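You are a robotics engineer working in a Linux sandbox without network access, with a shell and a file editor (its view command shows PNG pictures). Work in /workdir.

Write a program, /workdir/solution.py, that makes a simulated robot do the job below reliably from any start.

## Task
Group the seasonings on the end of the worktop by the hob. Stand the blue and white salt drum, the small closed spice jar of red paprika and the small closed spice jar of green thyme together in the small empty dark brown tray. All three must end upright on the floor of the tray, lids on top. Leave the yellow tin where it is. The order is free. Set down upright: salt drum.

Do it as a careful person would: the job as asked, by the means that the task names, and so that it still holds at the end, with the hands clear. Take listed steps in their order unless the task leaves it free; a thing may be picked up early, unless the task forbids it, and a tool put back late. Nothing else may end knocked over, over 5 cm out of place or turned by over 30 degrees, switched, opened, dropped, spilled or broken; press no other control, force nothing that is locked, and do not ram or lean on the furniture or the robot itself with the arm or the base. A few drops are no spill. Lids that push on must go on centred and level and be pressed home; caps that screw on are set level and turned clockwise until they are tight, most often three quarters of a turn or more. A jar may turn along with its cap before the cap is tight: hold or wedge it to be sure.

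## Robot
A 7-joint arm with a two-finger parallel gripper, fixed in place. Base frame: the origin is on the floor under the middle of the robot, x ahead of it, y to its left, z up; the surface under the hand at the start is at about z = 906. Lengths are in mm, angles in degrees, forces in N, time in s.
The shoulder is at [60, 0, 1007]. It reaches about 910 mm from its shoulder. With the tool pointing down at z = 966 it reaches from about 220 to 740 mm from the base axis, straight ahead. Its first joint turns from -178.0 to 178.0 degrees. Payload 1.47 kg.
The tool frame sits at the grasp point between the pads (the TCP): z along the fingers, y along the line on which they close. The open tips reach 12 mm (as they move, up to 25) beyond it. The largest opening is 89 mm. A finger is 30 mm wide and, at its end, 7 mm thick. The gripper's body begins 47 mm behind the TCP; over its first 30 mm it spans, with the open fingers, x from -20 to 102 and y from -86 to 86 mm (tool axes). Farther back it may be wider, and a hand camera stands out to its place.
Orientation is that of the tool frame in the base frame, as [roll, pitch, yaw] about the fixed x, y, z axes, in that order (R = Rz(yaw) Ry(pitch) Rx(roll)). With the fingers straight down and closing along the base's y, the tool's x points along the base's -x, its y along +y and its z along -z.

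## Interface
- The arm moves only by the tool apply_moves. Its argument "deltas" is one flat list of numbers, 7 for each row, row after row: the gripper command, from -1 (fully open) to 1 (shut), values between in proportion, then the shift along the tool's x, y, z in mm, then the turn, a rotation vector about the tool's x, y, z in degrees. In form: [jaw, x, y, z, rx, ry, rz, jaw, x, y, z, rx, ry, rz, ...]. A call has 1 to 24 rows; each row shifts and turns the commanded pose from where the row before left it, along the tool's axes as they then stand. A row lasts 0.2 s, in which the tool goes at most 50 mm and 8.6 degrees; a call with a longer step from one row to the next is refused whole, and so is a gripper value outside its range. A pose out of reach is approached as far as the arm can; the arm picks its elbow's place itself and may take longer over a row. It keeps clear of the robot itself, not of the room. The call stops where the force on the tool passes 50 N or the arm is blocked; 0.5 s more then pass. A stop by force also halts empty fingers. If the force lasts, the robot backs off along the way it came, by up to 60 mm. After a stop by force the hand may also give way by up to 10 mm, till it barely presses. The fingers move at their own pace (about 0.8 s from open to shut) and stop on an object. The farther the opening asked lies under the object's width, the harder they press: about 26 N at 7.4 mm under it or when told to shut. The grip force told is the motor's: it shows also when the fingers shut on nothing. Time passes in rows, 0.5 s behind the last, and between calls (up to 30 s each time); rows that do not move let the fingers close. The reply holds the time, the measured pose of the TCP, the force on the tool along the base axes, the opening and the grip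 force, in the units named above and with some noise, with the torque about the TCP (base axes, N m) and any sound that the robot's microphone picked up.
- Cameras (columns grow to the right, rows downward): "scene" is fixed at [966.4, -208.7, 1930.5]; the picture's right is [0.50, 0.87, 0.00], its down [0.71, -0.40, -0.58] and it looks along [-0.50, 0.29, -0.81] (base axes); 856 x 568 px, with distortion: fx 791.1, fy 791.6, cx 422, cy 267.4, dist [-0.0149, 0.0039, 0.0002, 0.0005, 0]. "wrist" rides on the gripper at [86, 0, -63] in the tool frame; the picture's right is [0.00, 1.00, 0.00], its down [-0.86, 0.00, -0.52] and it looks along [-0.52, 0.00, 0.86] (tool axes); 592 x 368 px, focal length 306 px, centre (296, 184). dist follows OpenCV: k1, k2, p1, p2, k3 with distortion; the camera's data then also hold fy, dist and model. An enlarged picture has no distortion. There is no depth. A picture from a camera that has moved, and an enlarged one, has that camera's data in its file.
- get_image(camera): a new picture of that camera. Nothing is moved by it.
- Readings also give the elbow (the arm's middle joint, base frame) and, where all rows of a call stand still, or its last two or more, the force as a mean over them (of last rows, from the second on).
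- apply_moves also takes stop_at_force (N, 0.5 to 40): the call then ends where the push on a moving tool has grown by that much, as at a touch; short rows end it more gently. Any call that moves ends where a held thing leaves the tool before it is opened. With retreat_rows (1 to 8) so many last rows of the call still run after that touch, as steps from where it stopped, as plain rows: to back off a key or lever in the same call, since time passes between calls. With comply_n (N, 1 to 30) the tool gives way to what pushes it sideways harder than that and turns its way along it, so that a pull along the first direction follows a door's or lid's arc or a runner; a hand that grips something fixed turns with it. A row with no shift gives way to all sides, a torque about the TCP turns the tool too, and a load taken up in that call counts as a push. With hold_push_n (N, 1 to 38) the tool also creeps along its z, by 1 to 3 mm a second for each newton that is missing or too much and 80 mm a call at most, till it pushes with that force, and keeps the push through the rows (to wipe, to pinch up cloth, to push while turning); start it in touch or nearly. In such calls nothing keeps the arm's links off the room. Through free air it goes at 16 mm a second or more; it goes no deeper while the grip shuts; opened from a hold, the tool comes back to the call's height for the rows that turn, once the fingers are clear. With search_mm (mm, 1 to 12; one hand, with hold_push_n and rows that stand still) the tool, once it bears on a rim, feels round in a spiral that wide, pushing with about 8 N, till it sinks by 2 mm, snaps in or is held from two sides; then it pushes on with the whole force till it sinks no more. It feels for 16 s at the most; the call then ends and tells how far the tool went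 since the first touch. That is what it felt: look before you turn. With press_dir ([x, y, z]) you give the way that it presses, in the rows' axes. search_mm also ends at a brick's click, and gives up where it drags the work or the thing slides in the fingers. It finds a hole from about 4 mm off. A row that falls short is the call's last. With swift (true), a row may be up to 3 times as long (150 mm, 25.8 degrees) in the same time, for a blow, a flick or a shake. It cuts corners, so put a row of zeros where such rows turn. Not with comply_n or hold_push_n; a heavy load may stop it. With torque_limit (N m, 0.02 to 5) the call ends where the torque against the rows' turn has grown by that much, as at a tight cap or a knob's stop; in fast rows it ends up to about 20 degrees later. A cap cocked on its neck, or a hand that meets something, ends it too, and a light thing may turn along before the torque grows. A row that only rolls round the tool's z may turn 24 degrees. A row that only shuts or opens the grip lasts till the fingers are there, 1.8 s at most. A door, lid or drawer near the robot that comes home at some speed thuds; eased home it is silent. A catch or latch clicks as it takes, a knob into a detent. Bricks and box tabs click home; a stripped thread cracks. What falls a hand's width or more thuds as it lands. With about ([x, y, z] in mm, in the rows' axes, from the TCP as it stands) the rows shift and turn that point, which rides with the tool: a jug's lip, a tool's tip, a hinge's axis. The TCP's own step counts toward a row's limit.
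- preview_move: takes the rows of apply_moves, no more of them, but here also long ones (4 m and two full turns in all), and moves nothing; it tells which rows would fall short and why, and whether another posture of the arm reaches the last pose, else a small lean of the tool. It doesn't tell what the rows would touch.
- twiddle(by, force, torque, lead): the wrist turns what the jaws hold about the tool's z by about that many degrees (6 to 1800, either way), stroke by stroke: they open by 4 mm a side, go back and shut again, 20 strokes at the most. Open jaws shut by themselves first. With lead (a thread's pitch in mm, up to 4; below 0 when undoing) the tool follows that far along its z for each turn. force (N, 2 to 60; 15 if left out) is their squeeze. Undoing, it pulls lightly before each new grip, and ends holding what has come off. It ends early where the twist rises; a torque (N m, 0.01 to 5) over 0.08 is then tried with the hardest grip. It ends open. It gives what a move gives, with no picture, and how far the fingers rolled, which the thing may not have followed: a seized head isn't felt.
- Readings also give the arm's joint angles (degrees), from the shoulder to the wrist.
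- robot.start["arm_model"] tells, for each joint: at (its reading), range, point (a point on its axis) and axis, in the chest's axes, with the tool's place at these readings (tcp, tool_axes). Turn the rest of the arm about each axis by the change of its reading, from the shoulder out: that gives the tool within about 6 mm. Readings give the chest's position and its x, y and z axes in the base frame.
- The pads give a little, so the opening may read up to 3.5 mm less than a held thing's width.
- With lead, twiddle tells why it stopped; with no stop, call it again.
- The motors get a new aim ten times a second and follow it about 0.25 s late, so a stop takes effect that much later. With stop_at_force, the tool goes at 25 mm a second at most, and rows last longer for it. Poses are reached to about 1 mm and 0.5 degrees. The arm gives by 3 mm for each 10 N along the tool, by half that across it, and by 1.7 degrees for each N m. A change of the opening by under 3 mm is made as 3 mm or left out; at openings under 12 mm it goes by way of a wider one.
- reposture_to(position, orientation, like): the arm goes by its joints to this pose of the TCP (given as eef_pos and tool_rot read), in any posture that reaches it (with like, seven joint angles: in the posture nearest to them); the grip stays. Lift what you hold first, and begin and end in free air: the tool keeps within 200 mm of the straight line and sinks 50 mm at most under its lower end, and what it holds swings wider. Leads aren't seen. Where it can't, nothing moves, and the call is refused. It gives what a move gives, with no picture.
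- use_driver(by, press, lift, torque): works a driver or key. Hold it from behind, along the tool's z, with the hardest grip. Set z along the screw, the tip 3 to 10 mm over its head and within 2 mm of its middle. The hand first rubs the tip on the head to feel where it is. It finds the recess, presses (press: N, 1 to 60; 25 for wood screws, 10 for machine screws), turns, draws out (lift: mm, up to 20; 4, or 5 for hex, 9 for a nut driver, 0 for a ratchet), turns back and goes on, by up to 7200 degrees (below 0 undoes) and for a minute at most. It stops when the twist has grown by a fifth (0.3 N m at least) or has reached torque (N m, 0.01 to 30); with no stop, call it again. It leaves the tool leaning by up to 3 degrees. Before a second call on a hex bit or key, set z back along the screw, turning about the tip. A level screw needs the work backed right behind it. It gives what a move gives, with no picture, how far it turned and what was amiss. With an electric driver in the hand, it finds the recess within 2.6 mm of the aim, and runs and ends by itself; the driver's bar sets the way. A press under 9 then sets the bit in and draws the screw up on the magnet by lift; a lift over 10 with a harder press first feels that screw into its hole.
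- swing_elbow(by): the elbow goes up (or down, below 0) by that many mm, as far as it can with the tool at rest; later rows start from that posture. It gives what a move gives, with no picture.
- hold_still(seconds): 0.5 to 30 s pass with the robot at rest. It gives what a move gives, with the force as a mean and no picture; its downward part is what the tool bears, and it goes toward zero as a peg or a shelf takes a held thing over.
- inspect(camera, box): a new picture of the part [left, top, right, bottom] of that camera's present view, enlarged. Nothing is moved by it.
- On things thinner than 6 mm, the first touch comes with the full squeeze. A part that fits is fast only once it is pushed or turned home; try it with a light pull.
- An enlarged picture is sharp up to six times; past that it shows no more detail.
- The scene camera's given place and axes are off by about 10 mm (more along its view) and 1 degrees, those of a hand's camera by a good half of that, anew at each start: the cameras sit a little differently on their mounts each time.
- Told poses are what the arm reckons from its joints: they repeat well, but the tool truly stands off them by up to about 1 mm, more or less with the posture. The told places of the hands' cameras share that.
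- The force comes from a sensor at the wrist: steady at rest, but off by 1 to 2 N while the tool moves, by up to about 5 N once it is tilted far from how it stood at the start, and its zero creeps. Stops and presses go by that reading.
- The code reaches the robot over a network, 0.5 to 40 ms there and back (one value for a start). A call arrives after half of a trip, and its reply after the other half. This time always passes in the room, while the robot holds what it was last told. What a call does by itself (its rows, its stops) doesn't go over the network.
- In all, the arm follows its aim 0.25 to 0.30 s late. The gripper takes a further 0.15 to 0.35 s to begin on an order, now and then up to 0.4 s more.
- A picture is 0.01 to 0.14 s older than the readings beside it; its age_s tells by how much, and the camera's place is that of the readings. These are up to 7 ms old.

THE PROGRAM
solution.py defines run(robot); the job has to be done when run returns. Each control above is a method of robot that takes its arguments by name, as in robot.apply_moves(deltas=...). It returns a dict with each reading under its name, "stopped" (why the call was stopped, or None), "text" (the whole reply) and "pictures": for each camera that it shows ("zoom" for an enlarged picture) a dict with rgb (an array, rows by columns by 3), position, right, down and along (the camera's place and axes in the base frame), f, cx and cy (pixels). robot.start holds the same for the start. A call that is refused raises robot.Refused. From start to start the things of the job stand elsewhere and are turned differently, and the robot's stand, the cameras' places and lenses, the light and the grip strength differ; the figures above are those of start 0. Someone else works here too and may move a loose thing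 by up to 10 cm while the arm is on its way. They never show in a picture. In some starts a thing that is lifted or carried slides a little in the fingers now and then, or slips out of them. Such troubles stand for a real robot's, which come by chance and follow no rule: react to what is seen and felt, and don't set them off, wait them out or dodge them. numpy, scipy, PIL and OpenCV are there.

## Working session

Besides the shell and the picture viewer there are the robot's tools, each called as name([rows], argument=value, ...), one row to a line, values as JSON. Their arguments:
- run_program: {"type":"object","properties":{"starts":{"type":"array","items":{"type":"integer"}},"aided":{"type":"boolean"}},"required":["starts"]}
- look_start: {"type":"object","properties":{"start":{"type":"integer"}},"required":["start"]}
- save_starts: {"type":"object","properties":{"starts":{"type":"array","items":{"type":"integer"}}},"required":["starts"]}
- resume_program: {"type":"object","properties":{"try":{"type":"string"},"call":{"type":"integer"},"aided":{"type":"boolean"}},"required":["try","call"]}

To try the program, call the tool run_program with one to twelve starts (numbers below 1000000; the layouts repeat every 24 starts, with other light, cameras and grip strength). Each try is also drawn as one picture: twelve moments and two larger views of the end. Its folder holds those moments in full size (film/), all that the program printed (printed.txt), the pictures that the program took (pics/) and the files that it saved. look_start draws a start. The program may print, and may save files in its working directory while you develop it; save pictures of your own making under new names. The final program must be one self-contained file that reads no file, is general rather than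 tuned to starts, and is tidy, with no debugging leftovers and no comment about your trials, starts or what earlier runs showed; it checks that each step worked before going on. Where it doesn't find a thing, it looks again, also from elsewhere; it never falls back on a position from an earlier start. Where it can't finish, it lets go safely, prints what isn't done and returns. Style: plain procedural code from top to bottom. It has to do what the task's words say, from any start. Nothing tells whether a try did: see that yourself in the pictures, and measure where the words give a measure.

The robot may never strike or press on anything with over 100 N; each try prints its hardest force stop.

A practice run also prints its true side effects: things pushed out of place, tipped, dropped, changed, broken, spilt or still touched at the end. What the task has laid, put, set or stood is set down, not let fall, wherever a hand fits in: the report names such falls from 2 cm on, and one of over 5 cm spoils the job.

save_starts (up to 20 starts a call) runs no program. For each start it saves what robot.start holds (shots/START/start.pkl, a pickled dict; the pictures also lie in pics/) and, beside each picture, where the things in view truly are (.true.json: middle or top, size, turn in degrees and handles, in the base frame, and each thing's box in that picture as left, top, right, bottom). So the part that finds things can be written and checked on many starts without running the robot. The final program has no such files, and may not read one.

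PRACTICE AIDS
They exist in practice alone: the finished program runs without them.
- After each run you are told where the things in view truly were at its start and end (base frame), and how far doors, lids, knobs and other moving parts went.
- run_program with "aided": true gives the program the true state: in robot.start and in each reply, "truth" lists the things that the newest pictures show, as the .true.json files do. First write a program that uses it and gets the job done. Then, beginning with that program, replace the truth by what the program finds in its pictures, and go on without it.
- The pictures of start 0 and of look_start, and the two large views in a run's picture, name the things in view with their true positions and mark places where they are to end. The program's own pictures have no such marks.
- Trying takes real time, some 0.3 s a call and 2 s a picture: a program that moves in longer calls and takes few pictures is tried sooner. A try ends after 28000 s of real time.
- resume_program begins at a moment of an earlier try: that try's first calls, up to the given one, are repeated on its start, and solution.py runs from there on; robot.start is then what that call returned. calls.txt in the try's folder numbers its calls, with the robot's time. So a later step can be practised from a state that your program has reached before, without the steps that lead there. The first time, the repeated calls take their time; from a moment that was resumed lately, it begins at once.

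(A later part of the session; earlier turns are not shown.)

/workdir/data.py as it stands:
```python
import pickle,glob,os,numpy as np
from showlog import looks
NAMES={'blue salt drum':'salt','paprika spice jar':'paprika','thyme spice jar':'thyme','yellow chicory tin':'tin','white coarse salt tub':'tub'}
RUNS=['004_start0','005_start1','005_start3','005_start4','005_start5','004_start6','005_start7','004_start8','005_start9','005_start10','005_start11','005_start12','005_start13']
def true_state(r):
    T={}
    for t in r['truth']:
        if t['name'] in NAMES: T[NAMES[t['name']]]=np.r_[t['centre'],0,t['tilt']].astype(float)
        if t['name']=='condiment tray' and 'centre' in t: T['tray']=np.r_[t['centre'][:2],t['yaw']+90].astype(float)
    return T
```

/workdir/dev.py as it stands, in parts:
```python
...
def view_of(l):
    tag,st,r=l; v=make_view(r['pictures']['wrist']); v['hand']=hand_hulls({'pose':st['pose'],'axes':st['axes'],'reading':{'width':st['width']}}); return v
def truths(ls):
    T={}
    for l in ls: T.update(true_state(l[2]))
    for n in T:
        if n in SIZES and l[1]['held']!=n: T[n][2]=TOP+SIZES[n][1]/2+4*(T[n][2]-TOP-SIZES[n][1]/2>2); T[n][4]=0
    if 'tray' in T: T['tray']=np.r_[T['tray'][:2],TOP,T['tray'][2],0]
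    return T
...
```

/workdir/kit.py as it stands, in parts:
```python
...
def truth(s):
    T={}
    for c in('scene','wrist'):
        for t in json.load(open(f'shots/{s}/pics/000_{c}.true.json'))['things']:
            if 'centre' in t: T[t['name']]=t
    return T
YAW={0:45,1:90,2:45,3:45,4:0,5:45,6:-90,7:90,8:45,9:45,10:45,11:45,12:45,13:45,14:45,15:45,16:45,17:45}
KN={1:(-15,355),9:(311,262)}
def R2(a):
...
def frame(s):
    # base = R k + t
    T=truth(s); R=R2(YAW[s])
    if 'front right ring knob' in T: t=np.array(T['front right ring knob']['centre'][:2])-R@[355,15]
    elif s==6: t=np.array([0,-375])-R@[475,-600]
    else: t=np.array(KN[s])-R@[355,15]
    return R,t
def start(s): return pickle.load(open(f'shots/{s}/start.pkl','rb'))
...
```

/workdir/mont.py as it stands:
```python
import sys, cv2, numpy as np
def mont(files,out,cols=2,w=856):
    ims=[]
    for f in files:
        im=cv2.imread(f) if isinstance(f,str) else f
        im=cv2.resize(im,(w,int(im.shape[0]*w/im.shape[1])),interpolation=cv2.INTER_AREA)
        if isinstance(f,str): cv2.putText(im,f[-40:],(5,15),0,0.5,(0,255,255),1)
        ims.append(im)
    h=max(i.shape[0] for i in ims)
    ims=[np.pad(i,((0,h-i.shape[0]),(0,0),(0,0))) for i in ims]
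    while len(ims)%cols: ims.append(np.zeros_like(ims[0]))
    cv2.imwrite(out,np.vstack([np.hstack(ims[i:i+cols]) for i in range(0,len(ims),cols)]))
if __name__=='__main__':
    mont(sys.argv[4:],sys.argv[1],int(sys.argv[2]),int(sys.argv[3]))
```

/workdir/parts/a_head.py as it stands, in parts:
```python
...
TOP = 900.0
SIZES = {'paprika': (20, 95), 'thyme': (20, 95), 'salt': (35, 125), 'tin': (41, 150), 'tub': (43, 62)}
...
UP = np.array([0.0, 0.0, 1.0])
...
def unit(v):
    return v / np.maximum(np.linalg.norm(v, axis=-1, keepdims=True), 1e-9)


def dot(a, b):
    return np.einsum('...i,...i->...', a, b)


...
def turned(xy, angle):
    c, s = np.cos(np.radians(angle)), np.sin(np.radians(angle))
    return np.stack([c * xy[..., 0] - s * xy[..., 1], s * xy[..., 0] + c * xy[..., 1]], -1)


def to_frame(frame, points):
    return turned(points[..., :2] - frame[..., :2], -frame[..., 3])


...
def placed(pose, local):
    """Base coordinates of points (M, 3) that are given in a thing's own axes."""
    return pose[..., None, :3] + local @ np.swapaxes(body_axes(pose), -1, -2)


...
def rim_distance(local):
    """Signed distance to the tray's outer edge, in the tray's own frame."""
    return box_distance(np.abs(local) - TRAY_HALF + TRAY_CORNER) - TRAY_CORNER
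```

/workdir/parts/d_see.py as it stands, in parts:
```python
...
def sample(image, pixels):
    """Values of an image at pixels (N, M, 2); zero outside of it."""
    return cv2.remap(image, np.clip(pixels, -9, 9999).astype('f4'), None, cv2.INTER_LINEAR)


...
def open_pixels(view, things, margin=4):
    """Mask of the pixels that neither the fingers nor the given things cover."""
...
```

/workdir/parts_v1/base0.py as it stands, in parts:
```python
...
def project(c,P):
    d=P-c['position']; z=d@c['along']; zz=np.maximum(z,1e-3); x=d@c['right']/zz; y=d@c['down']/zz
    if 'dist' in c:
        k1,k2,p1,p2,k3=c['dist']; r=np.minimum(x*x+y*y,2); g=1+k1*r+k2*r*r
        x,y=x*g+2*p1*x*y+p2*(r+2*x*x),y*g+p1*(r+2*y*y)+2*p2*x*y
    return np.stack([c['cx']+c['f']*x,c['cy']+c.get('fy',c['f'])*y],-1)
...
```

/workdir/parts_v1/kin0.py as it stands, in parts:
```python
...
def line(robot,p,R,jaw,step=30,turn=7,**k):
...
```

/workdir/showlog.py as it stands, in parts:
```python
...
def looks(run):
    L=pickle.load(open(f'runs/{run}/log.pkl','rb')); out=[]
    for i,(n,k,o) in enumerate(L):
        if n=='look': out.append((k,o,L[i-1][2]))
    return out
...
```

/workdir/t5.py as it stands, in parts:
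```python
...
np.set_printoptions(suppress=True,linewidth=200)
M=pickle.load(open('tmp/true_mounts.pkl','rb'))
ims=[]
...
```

View /workdir/tmp/a.png

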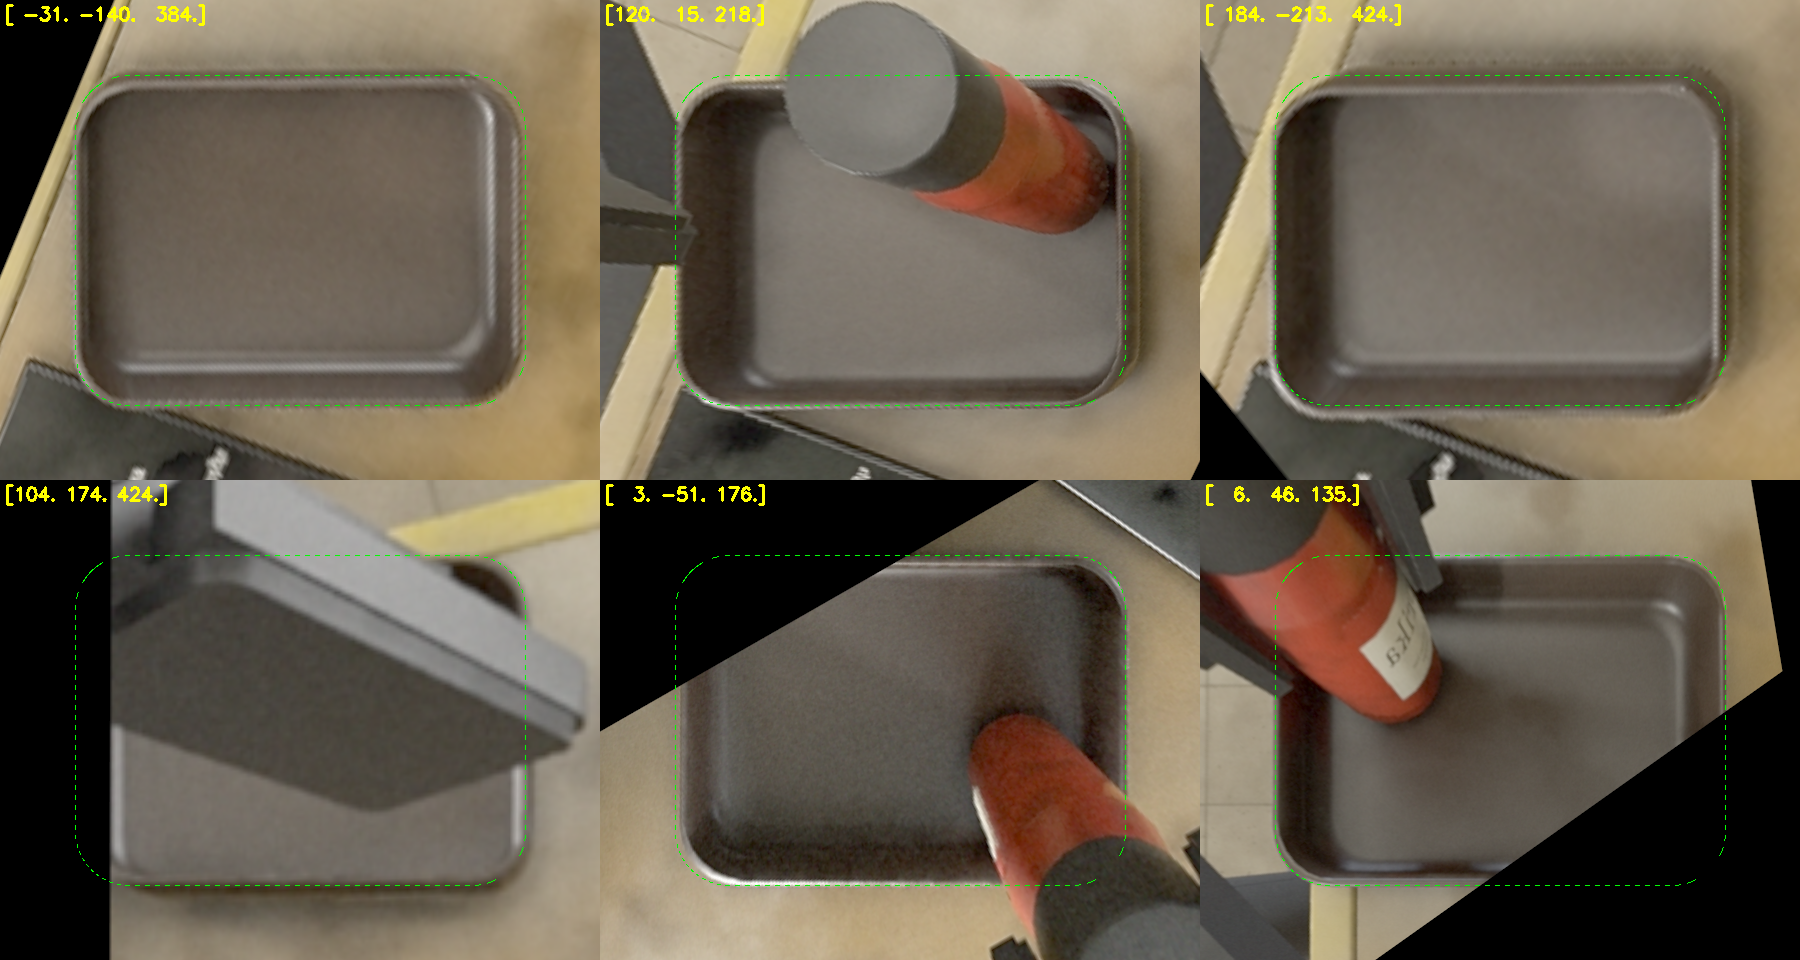

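```bash
cd /workdir && cat >> dev.py <<'E'
def true_worktop(run,L=None):
    s=int(run.split('start')[1])%24; L=L or looks(run)
    K={t['name']:t['centre'] for tag,st,r in L for t in r['truth'] if 'knob' in t['name']}
    a=kit.YAW[s]
    return np.r_[np.array(K['front right ring knob'][:2])-turned(np.array([100.,400]),a),TOP,a,0]
E
cat > t6.py <<'E'
from dev import *
M=pickle.load(open('tmp/true_mounts.pkl','rb'))
ims=[]
for z in (900.,906.):
  acc=[]
  U,Vv=np.meshgrid(np.arange(-60,720,1.),np.arange(-60,480,1.))
  for run in RUNS:
    L=looks(run); W=true_worktop(run,L)
    for l in L[:4]:
        v=view_of(l); v['mount']=M[run]; T=truths([l])
        px=project(v,placed(W,np.dstack([U,Vv,np.full(U.shape,z-900)]).reshape(-1,3))).reshape(U.shape+(2,))
        im=sample(v['rgb'],px); ok=sample(open_pixels(v,{k:p for k,p in T.items() if k in SIZES}),px)>0.99
        im[~ok]=np.nan; acc.append(im)
  med=np.nan_to_num(np.nanmedian(acc,axis=0))
  np.save(f'tmp/map{int(z)}.npy',med)
  im=cv2.resize((255*(med[...,::-1]/255)**0.7).astype('u1'),None,fx=2,fy=2)
  for u in range(0,701,100): cv2.putText(im,f'|{u}',((u+60)*2-3,20),0,.6,(0,255,255),1)
  for u in range(0,401,100): cv2.putText(im,f'-{u}',(0,(u+60)*2+5),0,.6,(0,255,255),1)
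  ims.append(im)
cv2.imwrite('tmp/a.png',ims[0])
m=np.load('tmp/map900.npy'); h=np.load('tmp/map906.npy')
np.set_printoptions(linewidth=220,suppress=True)
print('front',[(u,m[160:360,u+60].mean(0).round().astype(int).tolist()) for u in range(-14,20,2)])
print('end',[(u,m[u+60,100:200].mean(0).round().astype(int).tolist()) for u in range(-12,12,2)])
print('end far',[(u,m[u+60,400:600].mean(0).round().astype(int).tolist()) for u in range(-12,12,2)])
print('hob side',[(u,h[u+60,150:500].mean().round().item()) for u in range(338,364,1)])
print('hob front',[(u,h[425:450,u+60].mean().round().item()) for u in range(24,48,1)])
print('hob back',[(u,h[425:450,u+60].mean().round().item()) for u in range(520,570,2)])
print('wall',[(u,m[100:400,u+60].mean(0).round().astype(int).tolist()) for u in range(630,670,2)])
E
python3 t6.py 2>/dev/null
```

```text
front [(-14, [134, 123, 100]), (-12, [135, 124, 100]), (-10, [134, 123, 98]), (-8, [137, 125, 99]), (-6, [145, 133, 91]), (-4, [182, 164, 96]), (-2, [188, 170, 90]), (0, [186, 166, 86]), (2, [185, 165, 87]), (4, [184, 164, 88]), (6, [183, 163, 89]), (8, [181, 162, 90]), (10, [173, 153, 86]), (12, [140, 123, 69]), (14, [133, 120, 78]), (16, [145, 135, 107]), (18, [150, 138, 112])]
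end [(-12, [117, 109, 90]), (-10, [120, 112, 92]), (-8, [130, 118, 96]), (-6, [149, 134, 105]), (-4, [156, 140, 107]), (-2, [159, 141, 107]), (0, [159, 141, 107]), (2, [160, 143, 108]), (4, [161, 145, 110]), (6, [162, 146, 111]), (8, [163, 146, 112]), (10, [163, 146, 112])]
end far [(-12, [82, 78, 66]), (-10, [83, 79, 66]), (-8, [90, 84, 68]), (-6, [112, 100, 78]), (-4, [128, 114, 85]), (-2, [132, 116, 84]), (0, [132, 116, 83]), (2, [132, 116, 82]), (4, [132, 115, 83]), (6, [132, 115, 83]), (8, [132, 115, 83]), (10, [132, 115, 83])]
hob side [(338, 90.0), (339, 90.0), (340, 90.0), (341, 90.0), (342, 89.0), (343, 89.0), (344, 88.0), (345, 88.0), (346, 87.0), (347, 86.0), (348, 85.0), (349, 85.0), (350, 84.0), (351, 83.0), (352, 81.0), (353, 80.0), (354, 78.0), (355, 76.0), (356, 75.0), (357, 73.0), (358, 71.0), (359, 69.0), (360, 66.0), (361, 63.0), (362, 59.0), (363, 54.0)]
hob front [(24, 87.0), (25, 77.0), (26, 62.0), (27, 51.0), (28, 44.0), (29, 42.0), (30, 42.0), (31, 42.0), (32, 42.0), (33, 41.0), (34, 41.0), (35, 40.0), (36, 39.0), (37, 39.0), (38, 38.0), (39, 37.0), (40, 37.0), (41, 36.0), (42, 36.0), (43, 35.0), (44, 35.0), (45, 34.0), (46, 33.0), (47, 33.0)]
hob back [(520, 35.0), (522, 36.0), (524, 35.0), (526, 37.0), (528, 38.0), (530, 49.0), (532, 66.0), (534, 72.0), (536, 79.0), (538, 82.0), (540, 84.0), (542, 86.0), (544, 87.0), (546, 87.0), (548, 89.0), (550, 91.0), (552, 92.0), (554, 94.0), (556, 97.0), (558, 100.0), (560, 103.0), (562, 103.0), (564, 105.0), (566, 108.0), (568, 111.0)]
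wall [(630, [117, 101, 72]), (632, [115, 100, 71]), (634, [114, 99, 71]), (636, [114, 98, 70]), (638, [113, 97, 69]), (640, [112, 96, 69]), (642, [111, 95, 67]), (644, [109, 93, 65]), (646, [106, 90, 62]), (648, [104, 88, 60]), (650, [102, 87, 60]), (652, [99, 84, 58]), (654, [96, 82, 57]), (656, [93, 79, 55]), (658, [90, 77, 54]), (660, [86, 75, 52]), (662, [86, 74, 51]), (664, [87, 75, 54]), (666, [94, 85, 67]), (668, [105, 99, 83])]
```

View /workdir/tmp/a.png

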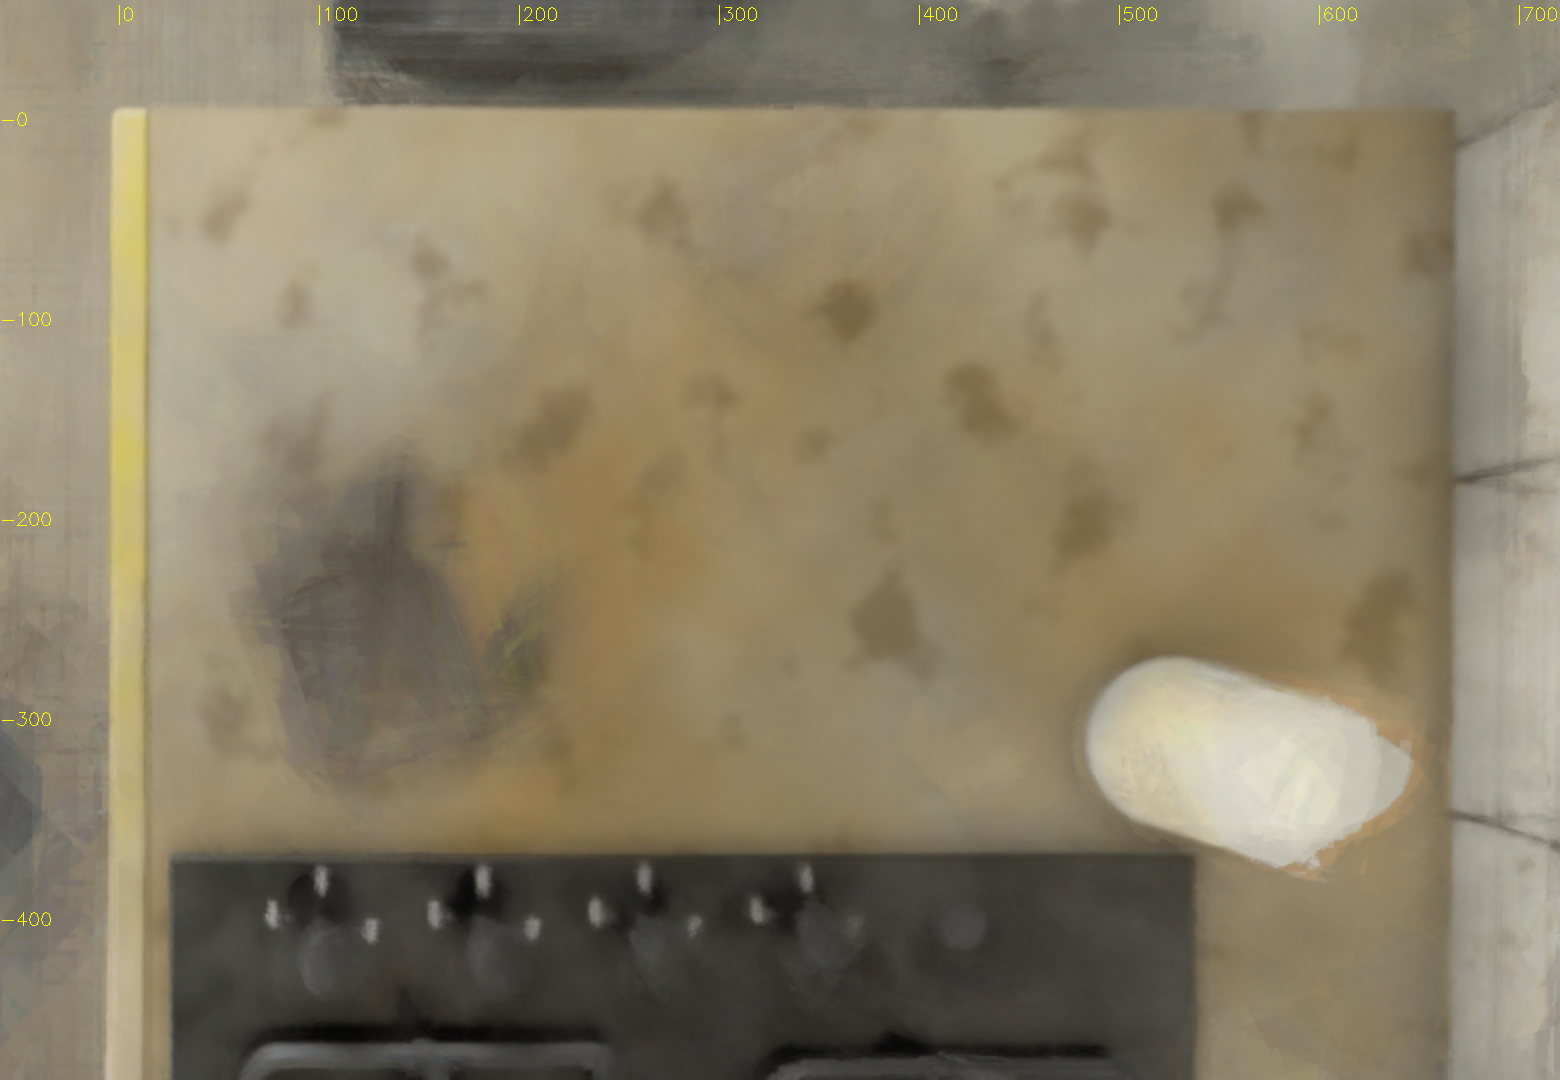

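```bash
cd /workdir && python3 - <<'E'
from mont import mont
mont([f'shots/{s}/pics/000_{c}.png' for s in (16,12,6,14) for c in ('scene','wrist')],'tmp/a.png',4,500)
import kit,numpy as np
kit.KN[9]=(276,297)
for s in range(18):
    R,t=kit.frame(s); T=kit.truth(s); d=kit.start(s)
    k=lambda p: np.round(R.T@(np.array(p[:2])-t)-[250,-390]).astype(int).tolist()
    print(s,'robot',k([0,0]),'hand',k(d['eef_pos']),round(d['eef_pos'][2]),'cam',k(d['pictures']['scene']['position']),{n[:5]:k(x['centre']) for n,x in T.items() if any(w in n for w in('drum','spice','condim','chic','tub'))})
E
sed -i 's/9:(311,262)/9:(276,297)/' kit.py
```

```text
0 robot [-299, 490] hand [235, 492] 1128 cam [236, -341] {'blue ': [167, 90], 'papri': [59, 79], 'thyme': [290, 187], 'condi': [137, 253], 'white': [531, 314]}
1 robot [-250, 390] hand [-109, 24] 1129 cam [135, -236] {'blue ': [176, 63], 'papri': [59, 129], 'thyme': [352, 183], 'condi': [141, 264]}
2 robot [-299, 490] hand [153, 391] 1209 cam [87, -436] {'blue ': [380, 181], 'papri': [236, 62], 'thyme': [142, 315], 'condi': [90, 151], 'yello': [340, 58]}
3 robot [-299, 490] hand [163, 488] 1192 cam [273, -300] {'blue ': [328, 61], 'papri': [111, 180], 'thyme': [425, 310], 'condi': [269, 268]}
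4 robot [-250, 390] hand [180, 396] 1141 cam [192, -462] {'blue ': [293, 119], 'papri': [340, 23], 'thyme': [388, 310], 'condi': [176, 243], 'white': [530, 315], 'yello': [438, 110]}
5 robot [-300, 440] hand [108, 391] 1210 cam [-244, -292] {'blue ': [222, 140], 'papri': [80, 50], 'thyme': [444, 331], 'condi': [87, 184]}
6 robot [-150, -210] hand [261, -86] 1148 cam [116, 573] {'blue ': [588, 120], 'papri': [80, 256], 'thyme': [378, 291], 'yello': [450, 110], 'condi': [207, 235]}
7 robot [-250, 390] hand [144, 29] 1138 cam [284, -241] {'blue ': [350, 73], 'papri': [266, 89], 'thyme': [426, 310], 'condi': [190, 237], 'yello': [476, 110]}
8 robot [-350, 440] hand [-161, 181] 1181 cam [-29, -263] {'blue ': [191, 68], 'papri': [46, 165], 'thyme': [258, 310], 'condi': [79, 270]}
9 robot [-300, 390] hand [-98, 54] 1226 cam [213, -503] {'blue ': [296, 36], 'papri': [145, 36], 'thyme': [403, 310], 'condi': [67, 180]}
10 robot [-300, 440] hand [129, 243] 1157 cam [-172, -78] {'blue ': [264, 82], 'papri': [148, 110], 'thyme': [357, 310], 'condi': [135, 244], 'yello': [408, 109]}
11 robot [-350, 440] hand [102, 338] 1195 cam [322, -226] {'blue ': [224, 73], 'papri': [46, 131], 'thyme': [200, 174], 'condi': [160, 272], 'yello': [340, 46]}
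12 robot [-350, 440] hand [110, 491] 1190 cam [32, -340] {'blue ': [164, 94], 'papri': [80, 145], 'thyme': [333, 350], 'condi': [70, 277]}
13 robot [-350, 440] hand [-95, 142] 1220 cam [173, -332] {'blue ': [204, 117], 'papri': [140, 34], 'thyme': [322, 195], 'condi': [101, 290]}
14 robot [-350, 490] hand [36, 552] 1234 cam [205, -332] {'blue ': [302, 52], 'papri': [191, 110], 'thyme': [401, 310]}
15 robot [-299, 490] hand [-93, 157] 1185 cam [-593, -313] {'blue ': [396, 197], 'papri': [87, 33], 'thyme': [259, 265], 'condi': [81, 193]}
16 robot [-300, 440] hand [-10, 177] 1136 cam [216, 895] {'blue ': [335, 242], 'papri': [229, 110], 'thyme': [439, 310], 'condi': [132, 276]}
17 robot [-300, 440] hand [54, 274] 1127 cam [47, -291] {'blue ': [224, 83], 'papri': [62, 104], 'thyme': [290, 268], 'condi': [70, 290], 'yello': [340, 68]}
```

View /workdir/tmp/a.png

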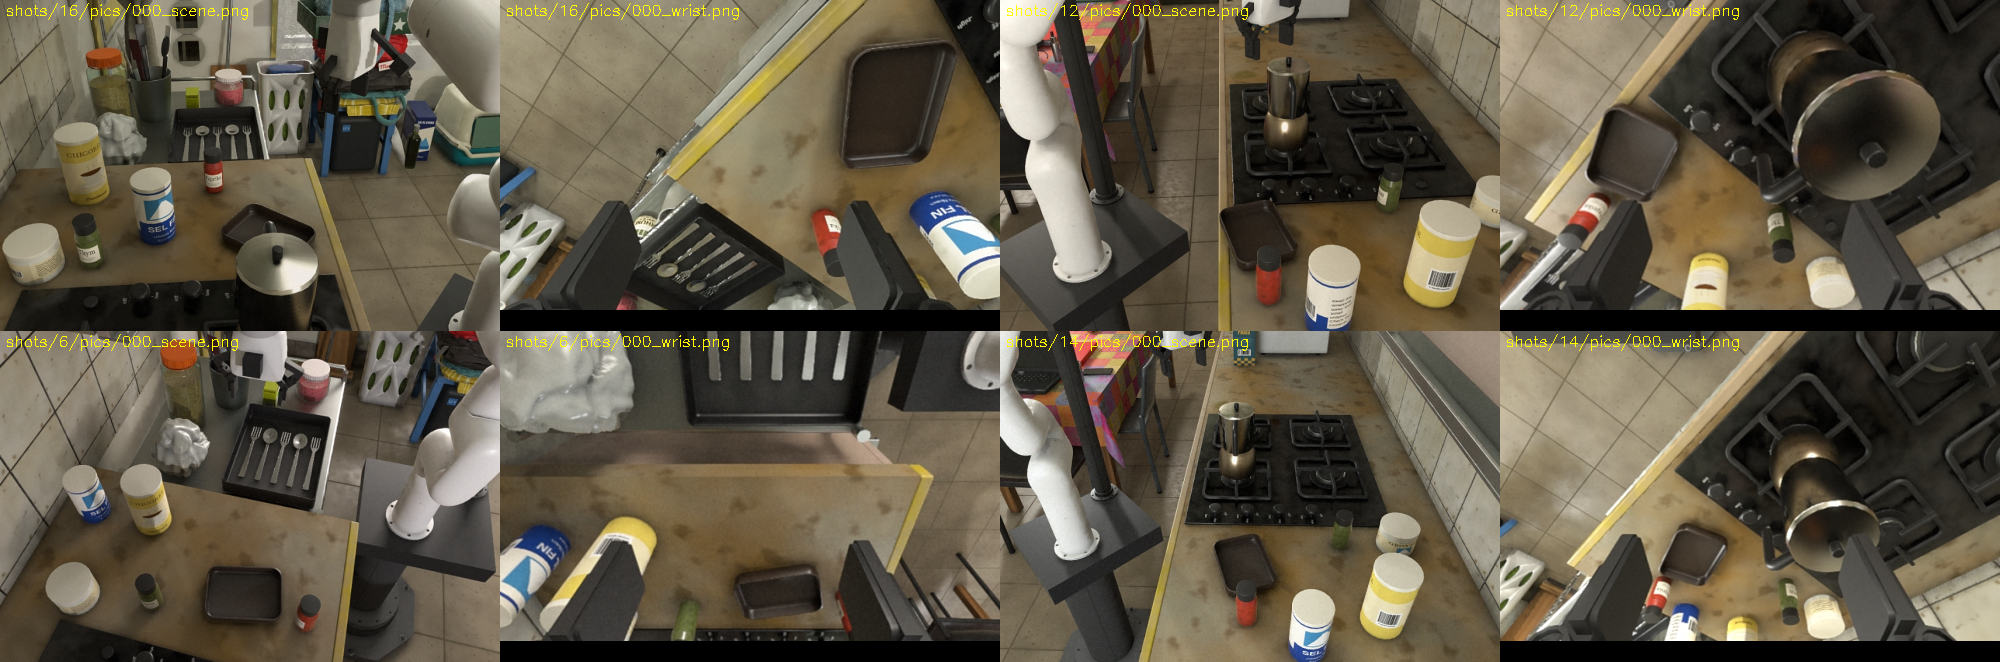

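save_starts(starts=[24,25,26,27,28,29,30,31,32,33,34,35,36,37,38,39,40,41])

```text
shots/24: start.pkl, pics/000_scene.true.json, pics/000_wrist.true.json
shots/25: start.pkl, pics/000_scene.true.json, pics/000_wrist.true.json
shots/26: start.pkl, pics/000_scene.true.json, pics/000_wrist.true.json
shots/27: start.pkl, pics/000_scene.true.json, pics/000_wrist.true.json
shots/28: start.pkl, pics/000_scene.true.json, pics/000_wrist.true.json
shots/29: start.pkl, pics/000_scene.true.json, pics/000_wrist.true.json
shots/30: start.pkl, pics/000_scene.true.json, pics/000_wrist.true.json
shots/31: start.pkl, pics/000_scene.true.json, pics/000_wrist.true.json
shots/32: start.pkl, pics/000_scene.true.json, pics/000_wrist.true.json
shots/33: start.pkl, pics/000_scene.true.json, pics/000_wrist.true.json
shots/34: start.pkl, pics/000_scene.true.json, pics/000_wrist.true.json
shots/35: start.pkl, pics/000_scene.true.json, pics/000_wrist.true.json
shots/36: start.pkl, pics/000_scene.true.json, pics/000_wrist.true.json
shots/37: start.pkl, pics/000_scene.true.json, pics/000_wrist.true.json
shots/38: start.pkl, pics/000_scene.true.json, pics/000_wrist.true.json
shots/39: start.pkl, pics/000_scene.true.json, pics/000_wrist.true.json
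shots/40: start.pkl, pics/000_scene.true.json, pics/000_wrist.true.json
shots/41: start.pkl, pics/000_scene.true.json, pics/000_wrist.true.json
```

```bash
cd /workdir && sed -i 's/turned(np.array(\[100.,400\]),a)/turned(np.array([105.,405]),a)/' dev.py && cat > t7.py <<'E'
from dev import *
from collections import defaultdict
M=pickle.load(open('tmp/true_mounts.pkl','rb'))
D=defaultdict(list); REF={}
rng=np.random.default_rng(0)
for run in RUNS:
    L=looks(run); W=true_worktop(run,L); S=defaultdict(list)
    for l in L:
        if l[0].split()[0] not in('survey','hover','left','final'): continue
        v=view_of(l); v['mount']=M[run]; T=truths([l]); th={k:p for k,p in T.items() if k in SIZES}
        img=cv2.GaussianBlur(v['rgb'],(0,0),0.8)
        def take(key,P,skip=None,extra=None):
            px=project(v,P)[:,None]; ok=sample(open_pixels(v,{k:p for k,p in th.items() if k!=skip}),px)[:,0]>.99
            if extra is not None: ok&=extra
            S[key].append(sample(img,px)[:,0][ok])
        q=np.c_[rng.uniform([30,10],[650,360],(200,2)),np.zeros(200)]; P=placed(W,q)
        if 'tray' in T: take('worktop',P,None,rim_distance(to_frame(T['tray'],P))>25)
        take('hob',placed(W,np.c_[rng.uniform([40,380],[520,600],(60,2)),np.full(60,6)]))
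        take('strip',placed(W,np.c_[rng.uniform([5,10],[11,300],(30,2)),np.zeros(30)]))
        if l[0]=='survey': take('floor',placed(W,np.c_[rng.uniform([-200,0],[-30,200],(60,2)),np.zeros(60)]))
        if 'tray' in T: take('tray',placed(T['tray'],np.c_[rng.uniform([-65,-45],[65,45],(80,2)),np.full(80,20)]))
        for n,p in th.items():
            r,h=SIZES[n]; e=v['eye']-p[:3]; a=np.arctan2(e[1],e[0])
            top=p[:3]+np.c_[rng.uniform(-.55*r,.55*r,(30,2)),np.full(30,h/2)]
            take(('cap' if r==20 else 'lid'),top,n)
            for key,z0,z1 in {'paprika':[('paprika',8,66)],'thyme':[('thyme',8,66)],'salt':[('salt low',4,30),('salt up',45,108)],'tin':[('tin',5,140)],'tub':[('tub',5,55)]}[n]:
                b=a+rng.uniform(-.9,.9,40); nr=np.c_[np.cos(b),np.sin(b),0*b]; P=p[:3]+r*nr+np.outer(rng.uniform(z0,z1,40)-h/2,UP)
                take(key,P,n,dot(unit(v['eye']-P),nr)>0.2)
    ref=np.median(np.vstack(S['worktop']),0); REF[run]=ref
    l=np.log(ref+8); print(run,ref.round(),round(l[0]-l[1],3),round(l[1]-l[2],3))
    for k in S: D[k].append(np.vstack(S[k]))
pickle.dump((dict(D),REF),open('tmp/colours.pkl','wb'))
def feats(x,ref,wb):
    l=np.log(x+8); r=np.log(ref+8)
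    return np.c_[l[:,0]-l[:,1]-wb*(r[0]-r[1]-0.14),l[:,1]-l[:,2]-wb*(r[1]-r[2]-0.32),np.log((x.mean(1)+8)/(ref.mean()+8))]
ims=[]
for k in D:
    F=np.vstack([feats(x,REF[run],1) for x,run in zip(D[k],RUNS)])
    print(k,len(F),[np.percentile(F[:,i],[3,15,50,85,97]).round(2).tolist() for i in range(3)])
    row=[]
    for (i,j,ri,rj) in ((0,1,(-.6,1.2),(-1,1.2)),(2,1,(-1.8,1.2),(-1,1.2))):
        H=np.histogram2d(F[:,j],F[:,i],(110,110),(rj,ri))[0]; im=cv2.applyColorMap((255*np.log1p(H)/np.log1p(H.max())).astype('u1'),cv2.COLORMAP_INFERNO)
        im=cv2.resize(im,None,fx=3,fy=3,interpolation=0)
        for t in (-1,-.5,0,.5,1):
            x=int((t-ri[0])/(ri[1]-ri[0])*330); y=int((t-rj[0])/(rj[1]-rj[0])*330)
            cv2.line(im,(x,0),(x,330),(90,90,90) if t else (0,200,0),1); cv2.line(im,(0,y),(330,y),(90,90,90) if t else (0,200,0),1)
        cv2.putText(im,k+(' rg/gb' if i==0 else ' v/gb'),(5,20),0,.6,(255,255,255),1); row.append(im)
    ims.append(np.hstack(row))
mont(ims,'tmp/a.png',3,660)
E
python3 t7.py
```

```text
004_start0 [134. 114.  79.] 0.147 0.346
005_start1 [114.  96.  65.] 0.16 0.346
005_start3 [148. 127.  90.] 0.145 0.317
005_start4 [119. 102.  73.] 0.139 0.308
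005_start5 [122. 105.  72.] 0.141 0.348
004_start6 [106.  88.  61.] 0.179 0.326
005_start7 [122. 106.  76.] 0.125 0.311
004_start8 [122. 102.  69.] 0.166 0.359
005_start9 [134. 108.  68.] 0.2 0.428
005_start10 [113.  95.  66.] 0.164 0.326
005_start11 [164. 133.  92.] 0.198 0.348
005_start12 [134. 110.  72.] 0.192 0.39
005_start13 [131. 107.  71.] 0.191 0.371
worktop 10848 [[0.03, 0.07, 0.13, 0.18, 0.21], [0.14, 0.21, 0.31, 0.41, 0.53], [-0.37, -0.18, -0.0, 0.25, 0.43]]
hob 2058 [[-0.04, -0.02, 0.01, 0.04, 0.09], [-0.01, 0.03, 0.09, 0.14, 0.21], [-2.09, -1.59, -1.06, -0.69, -0.28]]
strip 2154 [[0.02, 0.07, 0.09, 0.1, 0.11], [0.08, 0.4, 0.54, 0.69, 0.85], [-0.56, 0.26, 0.37, 0.44, 0.53]]
floor 629 [[-0.01, 0.04, 0.05, 0.07, 0.08], [0.02, 0.12, 0.17, 0.19, 0.21], [-0.31, 0.07, 0.22, 0.39, 0.47]]
tray 5336 [[0.01, 0.03, 0.08, 0.15, 0.18], [0.03, 0.07, 0.12, 0.19, 0.23], [-1.45, -1.07, -0.71, -0.36, -0.21]]
lid 4417 [[-0.06, -0.02, 0.0, 0.02, 0.02], [0.01, 0.04, 0.08, 0.11, 0.12], [0.47, 0.57, 0.69, 0.76, 0.81]]
salt low 3051 [[-0.54, -0.42, -0.17, -0.02, 0.08], [-0.74, -0.67, -0.43, -0.16, 0.11], [-1.64, -0.99, -0.42, -0.07, 0.22]]
salt up 3302 [[-0.54, -0.2, -0.01, 0.05, 0.09], [-0.41, -0.17, 0.01, 0.16, 0.33], [-0.41, 0.0, 0.48, 0.81, 0.89]]
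cap 5699 [[-0.04, -0.02, -0.01, 0.01, 0.02], [0.0, 0.03, 0.05, 0.08, 0.1], [-0.85, -0.74, -0.53, -0.17, 0.06]]
paprika 3112 [[0.0, 0.09, 0.67, 0.99, 1.09], [0.05, 0.14, 0.29, 0.41, 0.53], [-1.49, -0.81, -0.29, 0.17, 0.69]]
thyme 2649 [[-0.1, -0.08, -0.03, 0.04, 0.13], [0.06, 0.22, 0.51, 0.58, 0.68], [-1.39, -0.71, -0.34, 0.02, 0.59]]
tin 2450 [[-0.03, 0.0, 0.05, 0.11, 0.15], [0.03, 0.12, 0.31, 0.71, 0.8], [-0.18, 0.19, 0.53, 0.73, 0.85]]
tub 918 [[-0.02, 0.0, 0.04, 0.06, 0.07], [0.06, 0.09, 0.18, 0.23, 0.28], [-0.06, 0.26, 0.46, 0.63, 0.74]]
```

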